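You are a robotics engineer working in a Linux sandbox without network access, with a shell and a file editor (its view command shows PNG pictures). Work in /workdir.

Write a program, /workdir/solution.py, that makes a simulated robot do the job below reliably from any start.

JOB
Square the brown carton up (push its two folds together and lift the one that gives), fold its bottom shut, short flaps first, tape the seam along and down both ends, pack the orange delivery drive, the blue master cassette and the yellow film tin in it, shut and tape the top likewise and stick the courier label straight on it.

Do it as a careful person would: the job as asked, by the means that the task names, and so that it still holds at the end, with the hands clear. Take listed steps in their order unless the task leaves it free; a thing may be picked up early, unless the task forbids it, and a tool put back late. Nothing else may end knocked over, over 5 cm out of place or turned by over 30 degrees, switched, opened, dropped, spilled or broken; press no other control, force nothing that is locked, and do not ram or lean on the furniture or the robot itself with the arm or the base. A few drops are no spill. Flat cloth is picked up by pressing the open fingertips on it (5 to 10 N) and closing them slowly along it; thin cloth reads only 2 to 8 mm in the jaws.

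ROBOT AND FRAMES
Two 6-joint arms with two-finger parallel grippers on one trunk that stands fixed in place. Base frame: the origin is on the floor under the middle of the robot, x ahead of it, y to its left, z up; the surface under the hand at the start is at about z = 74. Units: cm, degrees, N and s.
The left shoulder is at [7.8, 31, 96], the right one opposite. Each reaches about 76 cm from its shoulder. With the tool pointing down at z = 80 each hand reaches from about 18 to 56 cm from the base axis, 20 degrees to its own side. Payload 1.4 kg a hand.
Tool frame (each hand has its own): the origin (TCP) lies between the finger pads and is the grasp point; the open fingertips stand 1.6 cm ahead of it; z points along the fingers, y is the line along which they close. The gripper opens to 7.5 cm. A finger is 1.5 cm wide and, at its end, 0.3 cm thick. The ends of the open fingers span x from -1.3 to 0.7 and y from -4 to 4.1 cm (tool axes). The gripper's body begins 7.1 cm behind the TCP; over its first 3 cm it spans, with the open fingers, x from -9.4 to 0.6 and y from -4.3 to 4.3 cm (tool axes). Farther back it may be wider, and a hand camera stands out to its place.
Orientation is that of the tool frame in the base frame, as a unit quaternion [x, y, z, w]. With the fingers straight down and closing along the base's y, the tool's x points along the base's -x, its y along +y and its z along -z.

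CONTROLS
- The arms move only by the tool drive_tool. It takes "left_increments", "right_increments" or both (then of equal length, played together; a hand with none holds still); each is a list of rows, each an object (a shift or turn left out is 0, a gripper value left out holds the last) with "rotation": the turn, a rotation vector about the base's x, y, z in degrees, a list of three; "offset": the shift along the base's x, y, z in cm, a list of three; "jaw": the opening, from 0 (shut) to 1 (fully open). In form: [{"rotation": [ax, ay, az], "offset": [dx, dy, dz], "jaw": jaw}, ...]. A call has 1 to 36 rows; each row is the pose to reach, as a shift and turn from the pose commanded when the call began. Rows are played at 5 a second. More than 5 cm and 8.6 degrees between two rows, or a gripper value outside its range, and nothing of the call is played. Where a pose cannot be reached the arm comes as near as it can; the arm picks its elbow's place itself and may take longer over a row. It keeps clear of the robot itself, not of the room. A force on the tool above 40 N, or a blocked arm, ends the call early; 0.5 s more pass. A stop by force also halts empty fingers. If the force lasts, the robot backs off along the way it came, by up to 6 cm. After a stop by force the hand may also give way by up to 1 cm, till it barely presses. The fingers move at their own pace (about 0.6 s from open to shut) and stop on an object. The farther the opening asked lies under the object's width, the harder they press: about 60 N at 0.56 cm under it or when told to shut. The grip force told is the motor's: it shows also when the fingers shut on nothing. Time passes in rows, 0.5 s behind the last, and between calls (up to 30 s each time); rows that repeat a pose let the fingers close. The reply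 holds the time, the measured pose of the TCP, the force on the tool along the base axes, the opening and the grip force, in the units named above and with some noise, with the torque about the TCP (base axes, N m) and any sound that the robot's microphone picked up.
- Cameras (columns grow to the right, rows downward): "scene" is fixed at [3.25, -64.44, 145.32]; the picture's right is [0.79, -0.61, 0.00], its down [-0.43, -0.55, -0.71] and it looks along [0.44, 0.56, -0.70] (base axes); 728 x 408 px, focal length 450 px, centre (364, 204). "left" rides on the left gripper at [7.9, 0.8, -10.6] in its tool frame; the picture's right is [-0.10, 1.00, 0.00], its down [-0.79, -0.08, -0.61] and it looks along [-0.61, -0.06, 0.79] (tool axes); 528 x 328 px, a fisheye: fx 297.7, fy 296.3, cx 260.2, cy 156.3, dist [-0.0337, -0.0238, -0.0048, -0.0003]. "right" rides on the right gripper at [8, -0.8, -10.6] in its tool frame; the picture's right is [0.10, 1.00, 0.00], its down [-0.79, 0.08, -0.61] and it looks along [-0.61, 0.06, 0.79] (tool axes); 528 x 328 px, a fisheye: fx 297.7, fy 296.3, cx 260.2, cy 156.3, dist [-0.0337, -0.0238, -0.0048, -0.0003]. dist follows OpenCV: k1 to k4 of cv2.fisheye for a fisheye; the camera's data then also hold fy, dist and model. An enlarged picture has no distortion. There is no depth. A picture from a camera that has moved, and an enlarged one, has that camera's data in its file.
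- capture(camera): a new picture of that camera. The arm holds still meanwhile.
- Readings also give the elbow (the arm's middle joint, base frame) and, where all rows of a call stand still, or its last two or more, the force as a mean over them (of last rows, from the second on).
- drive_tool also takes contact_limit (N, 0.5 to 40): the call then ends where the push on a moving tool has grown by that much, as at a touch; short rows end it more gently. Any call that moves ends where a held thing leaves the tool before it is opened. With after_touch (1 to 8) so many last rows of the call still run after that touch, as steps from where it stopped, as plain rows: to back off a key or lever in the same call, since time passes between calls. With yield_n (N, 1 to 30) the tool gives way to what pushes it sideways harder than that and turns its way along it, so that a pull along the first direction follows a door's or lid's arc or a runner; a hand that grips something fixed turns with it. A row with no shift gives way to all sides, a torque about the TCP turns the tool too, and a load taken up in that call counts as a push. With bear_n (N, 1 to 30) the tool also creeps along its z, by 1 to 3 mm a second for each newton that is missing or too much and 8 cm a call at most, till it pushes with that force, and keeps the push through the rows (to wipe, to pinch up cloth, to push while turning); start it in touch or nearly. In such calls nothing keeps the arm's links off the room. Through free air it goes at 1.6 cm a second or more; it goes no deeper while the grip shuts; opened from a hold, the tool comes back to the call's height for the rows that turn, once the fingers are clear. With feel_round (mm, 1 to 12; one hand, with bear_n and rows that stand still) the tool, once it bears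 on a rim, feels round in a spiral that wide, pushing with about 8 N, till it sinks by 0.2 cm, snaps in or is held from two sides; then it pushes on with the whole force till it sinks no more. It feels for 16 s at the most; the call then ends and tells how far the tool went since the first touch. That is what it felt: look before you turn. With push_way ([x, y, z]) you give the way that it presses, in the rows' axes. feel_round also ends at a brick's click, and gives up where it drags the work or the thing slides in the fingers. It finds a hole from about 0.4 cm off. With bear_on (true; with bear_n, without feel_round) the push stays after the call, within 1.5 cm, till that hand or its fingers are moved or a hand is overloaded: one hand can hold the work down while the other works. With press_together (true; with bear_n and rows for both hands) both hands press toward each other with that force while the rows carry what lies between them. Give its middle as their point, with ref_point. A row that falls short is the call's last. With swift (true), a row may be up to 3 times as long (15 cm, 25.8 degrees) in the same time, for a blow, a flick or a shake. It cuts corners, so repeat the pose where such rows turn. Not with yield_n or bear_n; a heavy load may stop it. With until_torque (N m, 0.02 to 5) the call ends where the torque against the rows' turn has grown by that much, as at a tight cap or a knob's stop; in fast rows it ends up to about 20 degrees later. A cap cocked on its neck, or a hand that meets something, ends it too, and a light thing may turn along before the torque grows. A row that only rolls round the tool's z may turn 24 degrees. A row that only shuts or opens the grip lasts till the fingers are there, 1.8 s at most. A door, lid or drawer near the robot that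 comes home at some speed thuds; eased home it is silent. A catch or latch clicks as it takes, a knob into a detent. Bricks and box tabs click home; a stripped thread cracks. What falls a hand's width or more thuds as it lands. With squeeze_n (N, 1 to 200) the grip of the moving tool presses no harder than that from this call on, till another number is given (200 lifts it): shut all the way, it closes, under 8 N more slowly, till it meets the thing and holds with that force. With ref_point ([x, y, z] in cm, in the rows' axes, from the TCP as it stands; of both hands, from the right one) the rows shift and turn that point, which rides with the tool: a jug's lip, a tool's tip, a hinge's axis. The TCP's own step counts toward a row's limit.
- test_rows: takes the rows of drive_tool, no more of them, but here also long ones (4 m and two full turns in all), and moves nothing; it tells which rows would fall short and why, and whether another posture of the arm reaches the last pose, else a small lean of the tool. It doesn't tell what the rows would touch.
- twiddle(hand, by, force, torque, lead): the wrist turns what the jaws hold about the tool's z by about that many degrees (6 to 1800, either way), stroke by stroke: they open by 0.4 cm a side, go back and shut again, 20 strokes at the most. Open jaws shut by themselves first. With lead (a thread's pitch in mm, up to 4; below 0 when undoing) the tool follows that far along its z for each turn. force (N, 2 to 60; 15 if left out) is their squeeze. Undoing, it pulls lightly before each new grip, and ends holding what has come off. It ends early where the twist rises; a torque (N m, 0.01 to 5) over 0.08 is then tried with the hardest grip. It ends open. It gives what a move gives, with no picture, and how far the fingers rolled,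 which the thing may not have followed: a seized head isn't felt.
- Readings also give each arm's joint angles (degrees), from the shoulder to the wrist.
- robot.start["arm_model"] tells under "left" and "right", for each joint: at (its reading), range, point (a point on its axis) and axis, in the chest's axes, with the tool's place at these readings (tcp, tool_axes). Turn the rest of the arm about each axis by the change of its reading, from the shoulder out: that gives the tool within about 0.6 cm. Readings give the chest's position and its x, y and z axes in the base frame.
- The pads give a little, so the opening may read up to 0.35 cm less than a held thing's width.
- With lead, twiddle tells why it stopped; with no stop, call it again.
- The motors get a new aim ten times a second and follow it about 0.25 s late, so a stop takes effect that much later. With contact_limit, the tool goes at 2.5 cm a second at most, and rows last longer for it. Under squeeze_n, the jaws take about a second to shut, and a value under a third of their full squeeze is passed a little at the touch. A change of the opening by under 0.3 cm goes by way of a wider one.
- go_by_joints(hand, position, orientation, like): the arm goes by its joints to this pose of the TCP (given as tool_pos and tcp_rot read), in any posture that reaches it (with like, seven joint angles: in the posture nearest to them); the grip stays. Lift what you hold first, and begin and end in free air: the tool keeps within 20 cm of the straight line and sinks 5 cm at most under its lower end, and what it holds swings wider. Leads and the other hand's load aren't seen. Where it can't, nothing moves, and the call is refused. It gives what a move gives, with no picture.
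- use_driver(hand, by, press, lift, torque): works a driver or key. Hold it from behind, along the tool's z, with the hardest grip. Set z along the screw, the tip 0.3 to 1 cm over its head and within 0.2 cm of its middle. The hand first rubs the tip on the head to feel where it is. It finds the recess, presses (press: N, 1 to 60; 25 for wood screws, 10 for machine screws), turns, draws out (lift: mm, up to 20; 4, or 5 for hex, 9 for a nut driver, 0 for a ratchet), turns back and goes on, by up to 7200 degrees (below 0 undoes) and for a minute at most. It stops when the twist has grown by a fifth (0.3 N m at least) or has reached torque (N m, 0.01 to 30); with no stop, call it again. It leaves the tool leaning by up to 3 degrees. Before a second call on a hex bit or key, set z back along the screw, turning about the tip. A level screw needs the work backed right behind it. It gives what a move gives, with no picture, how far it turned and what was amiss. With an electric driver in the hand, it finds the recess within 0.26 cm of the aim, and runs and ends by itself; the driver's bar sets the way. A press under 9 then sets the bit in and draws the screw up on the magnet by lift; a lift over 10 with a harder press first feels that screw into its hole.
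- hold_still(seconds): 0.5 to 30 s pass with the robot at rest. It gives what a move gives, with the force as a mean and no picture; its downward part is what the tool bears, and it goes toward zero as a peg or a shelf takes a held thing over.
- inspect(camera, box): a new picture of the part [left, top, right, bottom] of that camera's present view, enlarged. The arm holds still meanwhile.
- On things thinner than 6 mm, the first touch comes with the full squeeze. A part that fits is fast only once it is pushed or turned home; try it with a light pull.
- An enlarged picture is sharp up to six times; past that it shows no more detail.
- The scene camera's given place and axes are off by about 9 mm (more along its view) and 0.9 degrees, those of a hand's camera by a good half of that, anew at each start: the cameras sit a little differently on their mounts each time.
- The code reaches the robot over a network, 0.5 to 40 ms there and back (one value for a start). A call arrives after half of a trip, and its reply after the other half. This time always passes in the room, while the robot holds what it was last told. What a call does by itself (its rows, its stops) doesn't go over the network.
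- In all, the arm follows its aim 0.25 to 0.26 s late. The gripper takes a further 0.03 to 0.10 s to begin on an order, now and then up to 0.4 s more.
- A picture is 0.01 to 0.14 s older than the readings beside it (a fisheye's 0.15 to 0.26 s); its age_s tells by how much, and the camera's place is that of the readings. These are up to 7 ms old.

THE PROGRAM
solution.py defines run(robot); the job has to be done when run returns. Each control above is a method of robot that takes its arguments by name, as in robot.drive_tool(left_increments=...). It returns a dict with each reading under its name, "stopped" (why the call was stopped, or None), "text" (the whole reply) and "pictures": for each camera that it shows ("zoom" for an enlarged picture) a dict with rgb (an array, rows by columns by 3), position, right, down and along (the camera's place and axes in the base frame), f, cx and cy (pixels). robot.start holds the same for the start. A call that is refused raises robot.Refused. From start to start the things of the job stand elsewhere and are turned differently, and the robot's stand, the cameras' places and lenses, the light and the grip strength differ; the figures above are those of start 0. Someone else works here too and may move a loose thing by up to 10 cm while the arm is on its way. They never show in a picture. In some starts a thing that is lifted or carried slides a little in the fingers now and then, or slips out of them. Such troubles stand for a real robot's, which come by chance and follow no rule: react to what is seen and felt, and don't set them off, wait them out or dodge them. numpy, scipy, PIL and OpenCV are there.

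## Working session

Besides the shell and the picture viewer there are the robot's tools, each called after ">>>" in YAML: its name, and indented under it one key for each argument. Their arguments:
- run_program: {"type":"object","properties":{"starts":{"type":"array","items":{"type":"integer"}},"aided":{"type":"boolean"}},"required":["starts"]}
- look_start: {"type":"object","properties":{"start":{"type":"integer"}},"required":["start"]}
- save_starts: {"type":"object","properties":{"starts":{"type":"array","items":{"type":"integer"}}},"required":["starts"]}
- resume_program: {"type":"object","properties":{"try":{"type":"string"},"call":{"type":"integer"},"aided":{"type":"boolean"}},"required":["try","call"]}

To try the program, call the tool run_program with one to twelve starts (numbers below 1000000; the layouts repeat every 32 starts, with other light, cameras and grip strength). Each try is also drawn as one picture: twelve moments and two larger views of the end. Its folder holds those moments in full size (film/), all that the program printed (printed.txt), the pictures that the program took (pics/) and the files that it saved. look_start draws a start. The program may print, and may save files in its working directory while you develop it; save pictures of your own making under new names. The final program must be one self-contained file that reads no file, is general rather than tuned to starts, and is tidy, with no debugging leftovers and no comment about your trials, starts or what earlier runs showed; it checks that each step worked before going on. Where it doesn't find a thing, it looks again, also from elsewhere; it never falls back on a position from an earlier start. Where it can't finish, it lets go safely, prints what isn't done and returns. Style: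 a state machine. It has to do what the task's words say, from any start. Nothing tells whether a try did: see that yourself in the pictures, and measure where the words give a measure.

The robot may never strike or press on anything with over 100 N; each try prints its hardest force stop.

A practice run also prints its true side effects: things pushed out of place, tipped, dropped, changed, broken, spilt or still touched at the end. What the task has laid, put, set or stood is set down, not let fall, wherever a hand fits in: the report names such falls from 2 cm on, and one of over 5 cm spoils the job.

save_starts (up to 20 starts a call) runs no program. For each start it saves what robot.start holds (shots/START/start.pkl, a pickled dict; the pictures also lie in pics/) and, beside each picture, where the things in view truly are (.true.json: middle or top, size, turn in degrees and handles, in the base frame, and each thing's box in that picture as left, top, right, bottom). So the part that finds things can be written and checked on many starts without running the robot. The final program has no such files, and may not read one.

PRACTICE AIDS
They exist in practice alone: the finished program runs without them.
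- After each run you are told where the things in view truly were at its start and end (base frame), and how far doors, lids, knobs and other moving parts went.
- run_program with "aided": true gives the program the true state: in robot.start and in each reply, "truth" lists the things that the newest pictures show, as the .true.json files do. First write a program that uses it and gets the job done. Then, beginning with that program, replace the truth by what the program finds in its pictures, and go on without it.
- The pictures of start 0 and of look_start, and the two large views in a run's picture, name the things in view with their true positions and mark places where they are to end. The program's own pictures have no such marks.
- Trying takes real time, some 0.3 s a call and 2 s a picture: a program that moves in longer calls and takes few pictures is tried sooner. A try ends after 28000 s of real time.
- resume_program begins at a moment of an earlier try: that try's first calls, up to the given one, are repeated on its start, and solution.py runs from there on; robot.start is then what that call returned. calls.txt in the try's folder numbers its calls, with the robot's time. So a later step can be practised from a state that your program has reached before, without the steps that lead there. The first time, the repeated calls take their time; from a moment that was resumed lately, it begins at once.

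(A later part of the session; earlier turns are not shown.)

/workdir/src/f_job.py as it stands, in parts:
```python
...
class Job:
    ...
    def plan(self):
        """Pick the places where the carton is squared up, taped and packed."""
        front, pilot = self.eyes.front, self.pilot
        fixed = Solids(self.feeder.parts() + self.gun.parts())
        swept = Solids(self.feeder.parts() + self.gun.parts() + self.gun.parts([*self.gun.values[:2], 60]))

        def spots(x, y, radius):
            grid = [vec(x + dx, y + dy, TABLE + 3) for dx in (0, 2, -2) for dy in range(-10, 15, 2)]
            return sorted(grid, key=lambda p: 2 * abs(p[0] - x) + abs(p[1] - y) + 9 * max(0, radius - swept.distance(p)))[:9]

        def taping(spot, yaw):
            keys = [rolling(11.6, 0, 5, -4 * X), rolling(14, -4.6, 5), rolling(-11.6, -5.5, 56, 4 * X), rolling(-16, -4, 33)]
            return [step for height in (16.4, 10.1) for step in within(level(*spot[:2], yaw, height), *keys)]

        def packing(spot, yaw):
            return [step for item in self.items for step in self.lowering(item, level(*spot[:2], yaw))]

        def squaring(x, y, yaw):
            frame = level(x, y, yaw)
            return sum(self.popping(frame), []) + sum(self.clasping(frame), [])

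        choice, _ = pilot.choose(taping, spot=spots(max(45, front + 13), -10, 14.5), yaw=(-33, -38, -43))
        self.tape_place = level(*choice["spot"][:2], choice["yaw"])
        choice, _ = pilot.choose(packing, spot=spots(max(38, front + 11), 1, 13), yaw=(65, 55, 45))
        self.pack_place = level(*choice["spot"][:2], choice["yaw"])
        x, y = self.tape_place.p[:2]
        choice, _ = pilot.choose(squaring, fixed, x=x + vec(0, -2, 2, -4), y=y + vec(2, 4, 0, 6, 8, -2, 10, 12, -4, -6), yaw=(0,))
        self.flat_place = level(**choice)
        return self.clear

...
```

```bash
cd /workdir && sed -i 's/spots(max(45, front + 13), -10, 14.5)/spots(max(42, front + 13), -3, 14.5)/' src/f_job.py && python3 tools/rrun.py exp/r1.py 2 7 | grep -v "survey\|= plan\|clear" | cut -c1-230
```

```text
== 2 mu 1.15 tor 0.001 fr 1.15 crease 1.02 mass 0.07 mut 0.425
  flat 42.0,-1.0 tape 40.0,-3.0 -33 pack 38.0,7.0 55
   ['32,31', '50,31', '42,32']
#16 t29 == lay_out cpu2  box 42.1,-9.0,74.6 y-0 r0 p90 th2
#25 t49 == square_up cpu3  box 42.4,-6.1,79.8 y-2 r-0 p90 th57
  #28 HIT feeder|front top flap 1.3
  #29 HIT feeder|front top flap 0.6
#33 t73 == stand_up cpu3 L[15.6,9.7,11.7] F0,0,-0 w7.5| R[-5.9,10.5,10.3] F-0,0,0 w7.5|  box 39.3,-2.3,85.4 y14 r0 p-180 th79 bot 28/7/-3/0
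  #43 HIT left_finger1|right_finger1 4.8
#43 t89 == short_flaps cpu2 L[11.1,7.8,9.9] F-2,-1,-1 w7.5| R[-5.9,9.7,10.0] F1,1,0 w7.5|  box 39.7,-2.5,85.4 y12 r0 p-180 th87 bot 88/88/0/0
#59 t117 == long_flaps cpu3 L[-5.3,0.2,0.3] F0,0,-22 w3.6| R[-0.2,-9.8,5.8] F-0,-2,2 w-0.1|  box 40.1,-2.9,85.4 y58 r-0 p-180 th87 bot 89/90/90/89
  ROOM -1.3 take_gun.plan {'yaw': 3.0, 'nearer': 0}
#71 t137 == take_gun cpu2 L[-5.4,0.2,0.3] F0,0,-22 w3.6| true 44.4,-35.4,-3.9 a92|  box 40.1,-2.9,85.4 y58 r-0 p-180 th87 bot 89/90/90/90
  #75 HIT gun_roller|right wall 1.0
  #76 HIT gun_roller|right wall 3.3
  #77 HIT gun_roller|right wall 3.3
  #78 HIT gun_roller|right wall 3.2
  #79 HIT gun_roller|right wall 3.2, back bottom flap|gun_roller 2.8, gun_roller|right bottom flap 0.3
  #80 HIT gun_roller|right bottom flap 1.2
  #81 HIT gun_roller|right wall 1.3, gun_roller|right bottom flap 1.3, back bottom flap|gun_roller 0.8
  #82 HIT back bottom flap|gun_roller 1.8
  #83 HIT back bottom flap|gun_roller 3.5, gun_roller|right wall 3.3
  #84 HIT gun_roller|right wall 5.7
  #85 HIT gun_roller|right wall 6.4
  #86 HIT gun_roller|right wall 6.3
  #87 HIT gun_heel|left_finger1 4.2
  #88 HIT gun_roller|right wall 0.2
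  #90 HIT gun_roller|right wall 0.7
  #91 HIT gun_roller|right wall 0.7
  #92 HIT gun_roller|right wall 0.7
  #93 HIT gun_roller|right wall 2.4, left wall|stand 2.2
  #94 HIT left wall|stand 4.2, gun_roller|right wall 2.8, gun_nose|right wall 2.0, gun_nose|right bottom flap 0.3
  #95 HIT left wall|stand 6.0, gun_nose|right wall 1.2, gun_roller|right wall 4.0, gun_nose|right bottom flap 3.7, gun_nose|left_body 2.5
  #96 HIT left wall|stand 4.4, gun_nose|left_body 3.3, gun_roller|right wall 5.0, gun_nose|right bottom flap 1.4, back wall|left_cam 1.4
  #97 HIT left wall|stand 3.4, back wall|left_cam 0.7, gun_roller|right wall 3.2, front bottom flap|gun_roller 0.8
  #98 HIT front bottom flap|gun_roller 4.2
  #99 HIT front bottom flap|gun_roller 3.6
  #100 HIT front bottom flap|gun_roller 1.8
  #101 HIT front bottom flap|gun_roller 5.6
  #102 HIT front bottom flap|gun_roller 7.6, front wall|gun_nose 1.2
  #103 HIT front wall|gun_nose 1.4
  #104 HIT front wall|gun_nose 1.1
  #105 HIT back bottom flap|left_cam 0.6, front wall|gun_plate 0.7
  #106 HIT back bottom flap|left_cam 0.1, front wall|gun_plate 1.1
  #107 HIT front wall|gun_plate 0.8, back bottom flap|left_cam 0.5
  #108 HIT back bottom flap|left_cam 0.5, gun_plate|left_body 1.1, front wall|gun_nose 0.1
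  #109 HIT back bottom flap|left_cam 1.6, gun_plate|left_body 2.9, front wall|gun_nose 0.4
  #110 HIT back bottom flap|left_cam 2.2, gun_plate|left_body 3.8, front wall|gun_nose 0.9
  #111 HIT back bottom flap|left_cam 0.9, gun_plate|left_body 2.0, front wall|gun_nose 0.2
  #112 HIT front wall|gun_nose 0.2
#112 t189 == taped cpu7 R[3.3,-10.5,-3.4] F-0.0,0.1,-1.0 w2.1| true 3.3,-10.2,-3.4 a35|  box 27.5,16.7,85.4 y71 r-0 p180 th87 bot 89/89/86/86
  #113 HIT front wall|gun_nose 0.2
#121 t211 == lay_gun_down cpu3 L[5.2,-8.1,9.8] F-0,0,-0 w7.5|  box 27.5,16.6,85.4 y71 r-0 p-180 th87 bot 89/89/86/86
  ROOM -2.7 turn_over.plan {'pitch': 5}
  #123 BODY right row 7
  #123 HIT right_cam|stand 6.6
  #124 BODY right row 0
  #124 HIT right_cam|stand 18.2
  #126 HIT left_finger1|right_finger1 4.6
#126 t228 == turn_over cpu3 L[-12.4,3.3,11.7] F2,-0,-1 w7.5| R[-0.9,-10.0,12.1] F-1,-0,-1 w7.5|  box 28.1,15.9,79.3 y-109 r0 p-3 th87 bot 89/89/86/86
  #140 HIT left_fingerpad|orange delivery drive 14.4
  #141 HIT left_fingerpad|orange delivery drive 13.2
  #142 HIT left_fingerpad|orange delivery drive 11.9
  #143 HIT left_fingerpad|orange delivery drive 10.4
  #144 HIT left_fingerpad|orange delivery drive 10.1, front top flap|left_j5 2.1
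  #145 HIT front top flap|left_j5 2.1, left_fingerpad|orange delivery drive 20.0, left bottom flap|orange delivery drive 0.4
  #146 HIT front top flap|left_j5 0.7, front bottom flap|orange delivery drive 0.1, left bottom flap|orange delivery drive 0.4
  #147 HIT front bottom flap|orange delivery drive 0.1, left bottom flap|orange delivery drive 0.4
  #148 HIT front bottom flap|orange delivery drive 0.1, left bottom flap|orange delivery drive 0.4
#148 t272 == pack cpu5 L[-0.2,15.3,16.0] F-0,-0,-0 w7.5| R[-14.6,1.9,16.1] F-0,-0,-0 w7.5|  box 38.1,6.9,79.3 y-36 r-0 p3 th87 bot 89/89/86/86
   ['3.1,-2.0,-3.3 t6']
  #149 HIT front bottom flap|orange delivery drive 0.1, left bottom flap|orange delivery drive 0.4
  #150 HIT front bottom flap|orange delivery drive 0.1, left bottom flap|orange delivery drive 0.4
  #151 HIT front bottom flap|orange delivery drive 0.1, left bottom flap|orange delivery drive 0.4
  #152 HIT front bottom flap|orange delivery drive 0.1, left bottom flap|orange delivery drive 0.4
  #153 HIT left_fingerpad|yellow film tin 7.5, front bottom flap|orange delivery drive 0.1, left bottom flap|orange delivery drive 0.4
  #154 HIT left_fingerpad|yellow film tin 6.0, front bottom flap|orange delivery drive 0.1, left bottom flap|orange delivery drive 0.4
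  #155 HIT left_fingerpad|yellow film tin 7.5, front bottom flap|orange delivery drive 0.1, left bottom flap|orange delivery drive 0.4
  #156 HIT left_fingerpad|yellow film tin 6.0, front bottom flap|orange delivery drive 0.1, left bottom flap|orange delivery drive 0.4
  #157 HIT left_fingerpad|yellow film tin 6.0, front bottom flap|orange delivery drive 0.1, left bottom flap|orange delivery drive 0.4, front top flap|left_j5 1.6, left_cam|right top flap 2.1
  #158 HIT front top flap|left_j5 1.6, left_cam|right top flap 2.1, left_fingerpad|yellow film tin 12.0, front bottom flap|orange delivery drive 0.1, left bottom flap|orange delivery drive 0.4, right bottom 
  #159 HIT front top flap|left_j5 0.5, front bottom flap|orange delivery drive 0.1, left bottom flap|orange delivery drive 0.4, right bottom flap|yellow film tin 0.2
  #160 HIT front bottom flap|orange delivery drive 0.1, left bottom flap|orange delivery drive 0.4, right bottom flap|yellow film tin 0.2
  #161 HIT front bottom flap|orange delivery drive 0.1, left bottom flap|orange delivery drive 0.4, right bottom flap|yellow film tin 0.2
#161 t298 == pack cpu3 L[-0.0,14.6,16.0] F0,-0,-0 w7.5| R[-14.5,1.4,16.1] F-0,-0,-0 w7.5|  box 38.1,6.9,79.3 y-36 r0 p3 th87 bot 89/89/87/87
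   ['3.1,-2.0,-3.3 t6', '-5.7,-1.8,-3.2 t3']
  #162 HIT front bottom flap|orange delivery drive 0.1, left bottom flap|orange delivery drive 0.4, right bottom flap|yellow film tin 0.2
  #163 HIT front bottom flap|orange delivery drive 0.1, left bottom flap|orange delivery drive 0.4, right bottom flap|yellow film tin 0.2
  #164 HIT front bottom flap|orange delivery drive 0.1, left bottom flap|orange delivery drive 0.4, right bottom flap|yellow film tin 0.2
  #165 HIT front bottom flap|orange delivery drive 0.1, left bottom flap|orange delivery drive 0.4, right bottom flap|yellow film tin 0.2
  #166 HIT blue master cassette|left_fingerpad 14.5, front bottom flap|orange delivery drive 0.1, left bottom flap|orange delivery drive 0.4, right bottom flap|yellow film tin 0.2
  #167 HIT blue master cassette|left_fingerpad 13.4, front bottom flap|orange delivery drive 0.1, left bottom flap|orange delivery drive 0.4, right bottom flap|yellow film tin 0.2
  #168 HIT blue master cassette|left_fingerpad 12.1, front bottom flap|orange delivery drive 0.1, left bottom flap|orange delivery drive 0.4, right bottom flap|yellow film tin 0.2
  #169 HIT blue master cassette|left_fingerpad 10.2, front bottom flap|orange delivery drive 0.1, left bottom flap|orange delivery drive 0.4, right bottom flap|yellow film tin 0.2
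  #170 HIT blue master cassette|left_fingerpad 10.8, front bottom flap|orange delivery drive 0.1, left bottom flap|orange delivery drive 1.3, right bottom flap|yellow film tin 0.7, blue master cassette|yello
  #171 HIT blue master cassette|left_fingerpad 20.5, left bottom flap|orange delivery drive 1.3, right bottom flap|yellow film tin 0.6, blue master cassette|orange delivery drive 0.9, blue master cassette|ye
  #172 HIT left bottom flap|orange delivery drive 0.8, right bottom flap|yellow film tin 0.3, blue master cassette|orange delivery drive 0.4, blue master cassette|yellow film tin 0.2
  #173 HIT left bottom flap|orange delivery drive 0.8, right bottom flap|yellow film tin 0.3, blue master cassette|orange delivery drive 0.4, blue master cassette|yellow film tin 0.2
  #174 HIT left bottom flap|orange delivery drive 0.8, right bottom flap|yellow film tin 0.3, blue master cassette|orange delivery drive 0.4, blue master cassette|yellow film tin 0.1
#174 t323 == pack cpu3 L[-0.2,14.6,16.0] F-0,-0,0 w7.5| R[-14.5,1.4,16.1] F-0,-0,-0 w7.5|  box 38.1,6.9,79.3 y-36 r0 p3 th87 bot 89/89/87/87
   ['3.1,-2.0,-3.3 t6', '-5.7,-1.8,-3.2 t3', '0.3,-0.3,-1.4 t3']
  #175 HIT left bottom flap|orange delivery drive 0.8, right bottom flap|yellow film tin 0.3, blue master cassette|orange delivery drive 0.4, blue master cassette|yellow film tin 0.2
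  #176 HIT left bottom flap|orange delivery drive 0.8, right bottom flap|yellow film tin 0.3, blue master cassette|orange delivery drive 0.4, blue master cassette|yellow film tin 0.2
  #177 HIT left bottom flap|orange delivery drive 1.2, right bottom flap|yellow film tin 0.5, blue master cassette|orange delivery drive 0.5, blue master cassette|yellow film tin 0.5, front bottom flap|orang
  #178 HIT left bottom flap|orange delivery drive 0.8, right bottom flap|yellow film tin 0.3, blue master cassette|orange delivery drive 0.4, blue master cassette|yellow film tin 0.1
  #179 HIT left bottom flap|orange delivery drive 0.8, right bottom flap|yellow film tin 0.2, blue master cassette|orange delivery drive 0.4, blue master cassette|yellow film tin 0.1
  #180 HIT left bottom flap|orange delivery drive 0.8, right bottom flap|yellow film tin 0.2, blue master cassette|orange delivery drive 0.4, blue master cassette|yellow film tin 0.1
  #181 HIT left bottom flap|orange delivery drive 0.8, right bottom flap|yellow film tin 0.2, blue master cassette|orange delivery drive 0.4, blue master cassette|yellow film tin 0.1
  #182 HIT left bottom flap|orange delivery drive 0.8, right bottom flap|yellow film tin 0.4, blue master cassette|orange delivery drive 0.4, blue master cassette|yellow film tin 0.2
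  #183 HIT left bottom flap|orange delivery drive 0.8, right bottom flap|yellow film tin 0.3, blue master cassette|orange delivery drive 0.4, blue master cassette|yellow film tin 0.1
  #184 HIT left bottom flap|orange delivery drive 0.8, right bottom flap|yellow film tin 0.3, blue master cassette|orange delivery drive 0.4, blue master cassette|yellow film tin 0.1
#184 t341 == short_flaps cpu3 L[-0.1,14.5,15.8] F0,-0,1 w7.5| R[-14.4,1.4,16.0] F-0,-0,-0 w7.5|  box 38.2,6.9,79.3 y-36 r0 p3 th87 bot 89/89/87/87 top 88/88/0/0
  #185 HIT left bottom flap|orange delivery drive 0.8, right bottom flap|yellow film tin 0.3, blue master cassette|orange delivery drive 0.4, blue master cassette|yellow film tin 0.1
  #186 HIT left bottom flap|orange delivery drive 0.8, right bottom flap|yellow film tin 0.3, blue master cassette|orange delivery drive 0.4, blue master cassette|yellow film tin 0.1
  #187 HIT left bottom flap|orange delivery drive 0.8, right bottom flap|yellow film tin 0.3, blue master cassette|orange delivery drive 0.4, blue master cassette|yellow film tin 0.1
  #188 HIT left bottom flap|orange delivery drive 0.8, right bottom flap|yellow film tin 0.3, blue master cassette|orange delivery drive 0.4, blue master cassette|yellow film tin 0.1
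  #189 HIT left bottom flap|orange delivery drive 2.2, right bottom flap|yellow film tin 1.5, blue master cassette|orange delivery drive 1.4, blue master cassette|yellow film tin 0.9
  #190 HIT left bottom flap|orange delivery drive 0.8, right bottom flap|yellow film tin 0.2, blue master cassette|orange delivery drive 0.4, blue master cassette|yellow film tin 0.1
  #191 HIT left bottom flap|orange delivery drive 0.8, right bottom flap|yellow film tin 0.2, blue master cassette|orange delivery drive 0.4, blue master cassette|yellow film tin 0.1
  #192 HIT left bottom flap|orange delivery drive 0.7, right bottom flap|yellow film tin 0.2, blue master cassette|orange delivery drive 0.4, blue master cassette|yellow film tin 0.1
  #193 HIT left bottom flap|orange delivery drive 0.7, right bottom flap|yellow film tin 0.2, blue master cassette|orange delivery drive 0.4, blue master cassette|yellow film tin 0.1
  #194 HIT left bottom flap|orange delivery drive 0.7, right bottom flap|yellow film tin 0.2, blue master cassette|orange delivery drive 0.4, blue master cassette|yellow film tin 0.1
  #195 HIT left bottom flap|orange delivery drive 0.7, right bottom flap|yellow film tin 0.2, blue master cassette|orange delivery drive 0.4, blue master cassette|yellow film tin 0.1
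  #196 HIT left bottom flap|orange delivery drive 0.7, right bottom flap|yellow film tin 0.3, blue master cassette|orange delivery drive 0.4, blue master cassette|yellow film tin 0.3, front bottom flap|orang
  #197 HIT left bottom flap|orange delivery drive 0.8, right bottom flap|yellow film tin 0.3, blue master cassette|orange delivery drive 0.4, blue master cassette|yellow film tin 0.1
  #198 HIT left bottom flap|orange delivery drive 0.8, right bottom flap|yellow film tin 0.3, blue master cassette|orange delivery drive 0.4, blue master cassette|yellow film tin 0.1
  #199 HIT left bottom flap|orange delivery drive 0.8, right bottom flap|yellow film tin 0.3, blue master cassette|orange delivery drive 0.4, blue master cassette|yellow film tin 0.1
  #200 HIT left bottom flap|orange delivery drive 0.8, right bottom flap|yellow film tin 0.3, blue master cassette|orange delivery drive 0.4, blue master cassette|yellow film tin 0.1
#200 t372 == long_flaps cpu5 L[-5.2,0.2,0.3] F-0,-0,-21 w3.6| R[0.1,-10.0,6.3] F-0,-2,1 w-0.1|  box 40.7,-2.0,79.0 y-122 r0 p0 th87 bot 89/89/89/89 top 90/90/90/89
  #201 HIT left bottom flap|orange delivery drive 0.7, right bottom flap|yellow film tin 0.3, blue master cassette|orange delivery drive 0.4, blue master cassette|yellow film tin 0.1
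  #202 HIT left bottom flap|orange delivery drive 0.7, right bottom flap|yellow film tin 0.3, blue master cassette|orange delivery drive 0.4, blue master cassette|yellow film tin 0.1
  #203 HIT left bottom flap|orange delivery drive 0.7, right bottom flap|yellow film tin 0.3, blue master cassette|orange delivery drive 0.4, blue master cassette|yellow film tin 0.1
  #204 HIT left bottom flap|orange delivery drive 0.7, right bottom flap|yellow film tin 0.3, blue master cassette|orange delivery drive 0.4, blue master cassette|yellow film tin 0.1
< truncated lines 134-142 >
...r cassette|orange delivery drive 0.4, blue master cassette|yellow film tin 0.
  #213 HIT gun_roller|left wall 3.3, left bottom flap|orange delivery drive 0.7, right bottom flap|yellow film tin 0.3, blue master cassette|orange delivery drive 0.4, blue master cassette|yellow film tin 0.
  #214 HIT left bottom flap|orange delivery drive 0.7, right bottom flap|yellow film tin 0.3, blue master cassette|orange delivery drive 0.4, blue master cassette|yellow film tin 0.1, gun_roller|left top fla
  #215 HIT left bottom flap|orange delivery drive 0.7, right bottom flap|yellow film tin 0.3, blue master cassette|orange delivery drive 0.4, blue master cassette|yellow film tin 0.1
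  #216 HIT left bottom flap|orange delivery drive 0.7, right bottom flap|yellow film tin 0.3, blue master cassette|orange delivery drive 0.4, blue master cassette|yellow film tin 0.1, front top flap|gun_roll
  #217 HIT front top flap|gun_roller 3.6, left bottom flap|orange delivery drive 0.7, back top flap|gun_roller 2.6, right bottom flap|yellow film tin 0.3, blue master cassette|orange delivery drive 0.4, blue
  #218 HIT left bottom flap|orange delivery drive 0.8, back top flap|gun_roller 4.9, right bottom flap|yellow film tin 0.3, blue master cassette|orange delivery drive 0.4, blue master cassette|yellow film ti
  #219 HIT left bottom flap|orange delivery drive 0.7, back top flap|gun_roller 4.5, right bottom flap|yellow film tin 0.3, blue master cassette|orange delivery drive 0.4, blue master cassette|yellow film ti
  #220 HIT front top flap|gun_roller 3.5, left bottom flap|orange delivery drive 0.8, back top flap|gun_roller 5.9, right bottom flap|yellow film tin 0.3, blue master cassette|orange delivery drive 0.4, blue
  #221 HIT front top flap|gun_roller 3.1, left bottom flap|orange delivery drive 0.8, back top flap|gun_roller 3.1, right bottom flap|yellow film tin 0.2, blue master cassette|orange delivery drive 0.4, blue
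  #222 HIT front top flap|gun_roller 3.0, left bottom flap|orange delivery drive 0.8, back top flap|gun_roller 3.1, right bottom flap|yellow film tin 0.3, blue master cassette|orange delivery drive 0.4, blue
  #223 HIT front top flap|gun_roller 2.8, left bottom flap|orange delivery drive 0.8, back top flap|gun_roller 2.9, right bottom flap|yellow film tin 0.3, blue master cassette|orange delivery drive 0.4, blue
  #224 HIT front top flap|gun_roller 2.9, left bottom flap|orange delivery drive 0.8, back top flap|gun_roller 3.0, right bottom flap|yellow film tin 0.3, blue master cassette|orange delivery drive 0.4, blue
  #225 HIT front top flap|gun_roller 3.0, left bottom flap|orange delivery drive 0.8, back top flap|gun_roller 3.0, right bottom flap|yellow film tin 0.3, blue master cassette|orange delivery drive 0.4, blue
  #226 HIT front top flap|gun_roller 2.9, left bottom flap|orange delivery drive 0.8, back top flap|gun_roller 2.9, right bottom flap|yellow film tin 0.3, blue master cassette|orange delivery drive 0.4, blue
  #227 HIT front top flap|gun_roller 2.5, left bottom flap|orange delivery drive 0.8, back top flap|gun_roller 2.6, right bottom flap|yellow film tin 0.3, blue master cassette|orange delivery drive 0.4, blue
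  #228 HIT front top flap|gun_roller 2.8, left bottom flap|orange delivery drive 0.8, back top flap|gun_roller 2.8, right bottom flap|yellow film tin 0.3, blue master cassette|orange delivery drive 0.4, blue
  #229 HIT front top flap|gun_roller 4.7, left bottom flap|orange delivery drive 0.8, back top flap|gun_roller 2.6, right bottom flap|yellow film tin 0.3, blue master cassette|orange delivery drive 0.4, blue
  #230 HIT front top flap|gun_roller 3.3, left bottom flap|orange delivery drive 0.7, right bottom flap|yellow film tin 0.3, blue master cassette|orange delivery drive 0.4, blue master cassette|yellow film t
  #231 HIT left bottom flap|orange delivery drive 0.7, right bottom flap|yellow film tin 0.2, blue master cassette|orange delivery drive 0.4, blue master cassette|yellow film tin 0.1
  #232 HIT left bottom flap|orange delivery drive 0.7, right bottom flap|yellow film tin 0.3, blue master cassette|orange delivery drive 0.4, blue master cassette|yellow film tin 0.1
  #233 HIT left bottom flap|orange delivery drive 0.7, right bottom flap|yellow film tin 0.3, blue master cassette|orange delivery drive 0.4, blue master cassette|yellow film tin 0.1, gun_roller|right wall 3
  #234 HIT left bottom flap|orange delivery drive 0.7, right bottom flap|yellow film tin 0.3, blue master cassette|orange delivery drive 0.4, blue master cassette|yellow film tin 0.1
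  #235 HIT left bottom flap|orange delivery drive 0.7, right bottom flap|yellow film tin 0.3, blue master cassette|orange delivery drive 0.4, blue master cassette|yellow film tin 0.1
  #236 HIT left bottom flap|orange delivery drive 0.8, right bottom flap|yellow film tin 0.4, blue master cassette|orange delivery drive 0.4, blue master cassette|yellow film tin 0.3, gun_roller|right wall 1
  #237 HIT left bottom flap|orange delivery drive 0.8, gun_roller|right wall 1.8, right bottom flap|yellow film tin 0.2, blue master cassette|orange delivery drive 0.4, blue master cassette|yellow film tin 0
  #238 HIT left bottom flap|orange delivery drive 0.8, gun_roller|right wall 2.0, right bottom flap|yellow film tin 0.2, blue master cassette|orange delivery drive 0.4, blue master cassette|yellow film tin 0
  #239 HIT left bottom flap|orange delivery drive 0.8, gun_nose|right wall 5.9, gun_roller|right wall 0.7, right bottom flap|yellow film tin 0.2, blue master cassette|orange delivery drive 0.4, blue master c
  #240 HIT left bottom flap|orange delivery drive 0.8, gun_nose|right wall 7.7, gun_roller|right wall 0.9, right bottom flap|yellow film tin 0.2, blue master cassette|orange delivery drive 0.4, blue master c
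  #241 HIT left bottom flap|orange delivery drive 0.8, gun_nose|right wall 7.7, right bottom flap|yellow film tin 0.4, blue master cassette|orange delivery drive 0.4, blue master cassette|yellow film tin 0.1
  #242 HIT left bottom flap|orange delivery drive 0.7, gun_nose|right wall 2.6, right bottom flap|yellow film tin 0.3, blue master cassette|orange delivery drive 0.4, blue master cassette|yellow film tin 0.1
  #243 HIT left bottom flap|orange delivery drive 0.7, gun_nose|right wall 3.5, right bottom flap|yellow film tin 0.3, blue master cassette|orange delivery drive 0.4, blue master cassette|yellow film tin 0.1
  #244 HIT left bottom flap|orange delivery drive 0.7, gun_nose|right wall 3.9, right bottom flap|yellow film tin 0.3, blue master cassette|orange delivery drive 0.4, blue master cassette|yellow film tin 0.1
  #245 HIT left bottom flap|orange delivery drive 0.7, right bottom flap|yellow film tin 0.3, blue master cassette|orange delivery drive 0.4, blue master cassette|yellow film tin 0.1
  #246 HIT left bottom flap|orange delivery drive 0.8, right bottom flap|yellow film tin 0.3, blue master cassette|orange delivery drive 0.4, blue master cassette|yellow film tin 0.1
#246 t433 == taped cpu9 L[3.0,4.0,4.7] F-0,0,1 w-0.1| R[-15.9,0.4,-3.6] F0.1,0.0,-1.1 w2.1| true -16.0,0.6,-3.5 a35|  box 40.6,-2.3,79.3 y-122 r0 p3 th87 bot 89/89/87/87 top 89/89/86/86
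  #247 HIT left bottom flap|orange delivery drive 0.8, right bottom flap|yellow film tin 0.3, blue master cassette|orange delivery drive 0.4, blue master cassette|yellow film tin 0.1
  #248 HIT left bottom flap|orange delivery drive 0.8, right bottom flap|yellow film tin 0.3, blue master cassette|orange delivery drive 0.4, blue master cassette|yellow film tin 0.1
  #249 HIT left bottom flap|orange delivery drive 0.8, right bottom flap|yellow film tin 0.3, blue master cassette|orange delivery drive 0.4, blue master cassette|yellow film tin 0.1
  #250 HIT left bottom flap|orange delivery drive 0.8, right bottom flap|yellow film tin 0.3, blue master cassette|orange delivery drive 0.4, blue master cassette|yellow film tin 0.1
  #251 HIT left bottom flap|orange delivery drive 0.7, right bottom flap|yellow film tin 0.2, blue master cassette|orange delivery drive 0.4, blue master cassette|yellow film tin 0.1
  #252 HIT left bottom flap|orange delivery drive 0.7, right bottom flap|yellow film tin 0.2, blue master cassette|orange delivery drive 0.4, blue master cassette|yellow film tin 0.1
  #253 HIT left bottom flap|orange delivery drive 0.7, right bottom flap|yellow film tin 0.2, blue master cassette|orange delivery drive 0.4, blue master cassette|yellow film tin 0.1
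  #254 HIT left bottom flap|orange delivery drive 0.7, right bottom flap|yellow film tin 0.2, blue master cassette|orange delivery drive 0.4, blue master cassette|yellow film tin 0.1
  #255 HIT left bottom flap|orange delivery drive 0.7, right bottom flap|yellow film tin 0.2, blue master cassette|orange delivery drive 0.4, blue master cassette|yellow film tin 0.1
#255 t455 == lay_gun_down cpu3 L[-13.6,2.7,11.7] F0,-0,-0 w7.5| R[-4.2,-12.6,11.7] F-0,-0,0 w7.5|  box 40.6,-2.3,79.3 y-122 r0 p3 th87 bot 89/89/87/87 top 89/89/86/86
  #256 HIT left bottom flap|orange delivery drive 0.7, right bottom flap|yellow film tin 0.2, blue master cassette|orange delivery drive 0.4, blue master cassette|yellow film tin 0.1
  ROOM -1.9 take_label.plan {'pitch': 65}
  #257 HIT left bottom flap|orange delivery drive 0.8, right bottom flap|yellow film tin 0.3, blue master cassette|orange delivery drive 0.4, blue master cassette|yellow film tin 0.1, back top flap|left_body
  #258 HIT back top flap|left_body 6.8, front bottom flap|orange delivery drive 0.1, left bottom flap|orange delivery drive 0.8, right bottom flap|yellow film tin 0.5, blue master cassette|orange delivery dr
  #259 HIT back top flap|left_body 4.3, left bottom flap|orange delivery drive 0.8, right bottom flap|yellow film tin 0.3, blue master cassette|orange delivery drive 0.4, blue master cassette|yellow film tin
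  #260 HIT back top flap|left_body 5.3, left bottom flap|orange delivery drive 1.3, right bottom flap|yellow film tin 1.9, blue master cassette|orange delivery drive 0.8, blue master cassette|yellow film tin
#260 t466 == take_label cpu2 L[3.1,11.2,1.8] F-3,-1,1 w-0.1| R[-5.6,-10.2,11.7] F-0,-0,0 w7.5|  box 39.0,-3.3,79.3 y-112 r0 p3 th87 bot 89/89/87/87 top 89/89/86/86
  #261 HIT left bottom flap|orange delivery drive 0.8, right bottom flap|yellow film tin 0.2, blue master cassette|orange delivery drive 0.4, blue master cassette|yellow film tin 0.1, front bottom flap|orang
  #262 HIT left bottom flap|orange delivery drive 0.8, right bottom flap|yellow film tin 0.2, blue master cassette|orange delivery drive 0.4, blue master cassette|yellow film tin 0.1, front bottom flap|orang
  #263 HIT front bottom flap|orange delivery drive 0.1, left bottom flap|orange delivery drive 0.8, right bottom flap|yellow film tin 0.2, blue master cassette|orange delivery drive 0.4, blue master cassette
  #264 HIT front bottom flap|orange delivery drive 0.1, left bottom flap|orange delivery drive 0.8, right bottom flap|yellow film tin 0.2, blue master cassette|orange delivery drive 0.4, blue master cassette
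  #265 HIT left bottom flap|orange delivery drive 0.8, right bottom flap|yellow film tin 0.3, blue master cassette|orange delivery drive 0.4, blue master cassette|yellow film tin 0.1, front bottom flap|orang
  #266 BODY left row 11
  #266 HIT front bottom flap|orange delivery drive 0.1, left bottom flap|orange delivery drive 0.8, right bottom flap|yellow film tin 0.2, blue master cassette|orange delivery drive 0.4, blue master cassette
  #267 HIT front bottom flap|orange delivery drive 0.1, left bottom flap|orange delivery drive 0.8, right bottom flap|yellow film tin 0.2, blue master cassette|orange delivery drive 0.4, blue master cassette
  #268 HIT left bottom flap|orange delivery drive 0.8, right bottom flap|yellow film tin 0.3, blue master cassette|orange delivery drive 0.4, blue master cassette|yellow film tin 0.4, front bottom flap|orang
  #269 HIT left bottom flap|orange delivery drive 0.8, right bottom flap|yellow film tin 0.2, blue master cassette|orange delivery drive 0.4, blue master cassette|yellow film tin 0.1, front bottom flap|orang
  #270 HIT front bottom flap|orange delivery drive 0.1, left bottom flap|orange delivery drive 0.7, right bottom flap|yellow film tin 0.2, blue master cassette|orange delivery drive 0.4, blue master cassette
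#270 t488 == stick_label cpu2 L[-11.6,6.8,11.7] F-0,-0,0 w7.5| R[-5.8,-10.5,11.6] F0,1,-0 w7.5|  box 39.0,-3.4,79.3 y-112 r0 p3 th87 bot 89/89/87/87 top 89/89/86/86
  #271 HIT front bottom flap|orange delivery drive 0.1, left bottom flap|orange delivery drive 0.7, right bottom flap|yellow film tin 0.2, blue master cassette|orange delivery drive 0.4, blue master cassette
  #272 HIT front bottom flap|orange delivery drive 0.1, left bottom flap|orange delivery drive 0.7, right bottom flap|yellow film tin 0.2, blue master cassette|orange delivery drive 0.4, blue master cassette
  #273 HIT front bottom flap|orange delivery drive 0.1, left bottom flap|orange delivery drive 0.7, right bottom flap|yellow film tin 0.2, blue master cassette|orange delivery drive 0.4, blue master cassette
  #274 HIT front bottom flap|orange delivery drive 0.1, left bottom flap|orange delivery drive 0.7, right bottom flap|yellow film tin 0.2, blue master cassette|orange delivery drive 0.4, blue master cassette
  #275 HIT front bottom flap|orange delivery drive 0.1, left bottom flap|orange delivery drive 0.7, right bottom flap|yellow film tin 0.2, blue master cassette|orange delivery drive 0.4, blue master cassette
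  #276 HIT front bottom flap|orange delivery drive 0.1, left bottom flap|orange delivery drive 0.7, right bottom flap|yellow film tin 0.2, blue master cassette|orange delivery drive 0.4, blue master cassette
  #277 HIT front bottom flap|orange delivery drive 0.1, left bottom flap|orange delivery drive 0.7, right bottom flap|yellow film tin 0.2, blue master cassette|orange delivery drive 0.4, blue master cassette
  #278 HIT front bottom flap|orange delivery drive 0.1, left bottom flap|orange delivery drive 0.7, right bottom flap|yellow film tin 0.2, blue master cassette|orange delivery drive 0.4, blue master cassette
  #279 HIT front bottom flap|orange delivery drive 0.1, left bottom flap|orange delivery drive 0.7, right bottom flap|yellow film tin 0.2, blue master cassette|orange delivery drive 0.4, blue master cassette
  #280 HIT front bottom flap|orange delivery drive 0.1, left bottom flap|orange delivery drive 0.7, right bottom flap|yellow film tin 0.2, blue master cassette|orange delivery drive 0.4, blue master cassette
#280 t503 == tidy cpu1  box 39.0,-3.4,79.3 y-112 r0 p3 th87 bot 89/89/87/87 top 89/89/86/86
! done t503 n280
== 7 mu 1.15 tor 0.001 fr 1.15 crease 1.02 mass 0.07 mut 0.425
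  flat 40.0,-1.0 tape 42.0,-3.0 -33 pack 38.0,7.0 55
   ['50,36', '42,34', '37,42']
#16 t23 == lay_out cpu2  box 40.2,-7.7,74.6 y-0 r0 p90 th2
! Trouble('the carton stayed flat') ['square_up:207']
```

```bash
cd /workdir && wc src/* exp/* tools/*
```

```text
   261   1400  11828 src/a_core.py
   109    612   4746 src/b_things.py
   152    964   8372 src/c_pilot.py
   169   1101   9732 src/d_camera.py
    24    131   1212 src/e_eyes.py
   565   3463  29884 src/f_job.py
   168   1301  10027 src/z_dev.py
    34    115   2100 exp/a1.py
    29    100   1793 exp/r1.py
     6     14    276 exp/r2.py
    10     29    708 exp/x.py
    15     60    788 tools/build.py
     5     42    269 tools/last.sh
     0    240   2385 tools/layouts.json
    78    271   5091 tools/lib.py
    19     53   1032 tools/mont.py
    21     77   1770 tools/plan.py
   136    829  14090 tools/replica.py
    20    143   1362 tools/rrun.py
  1821  10945 107465 total
```

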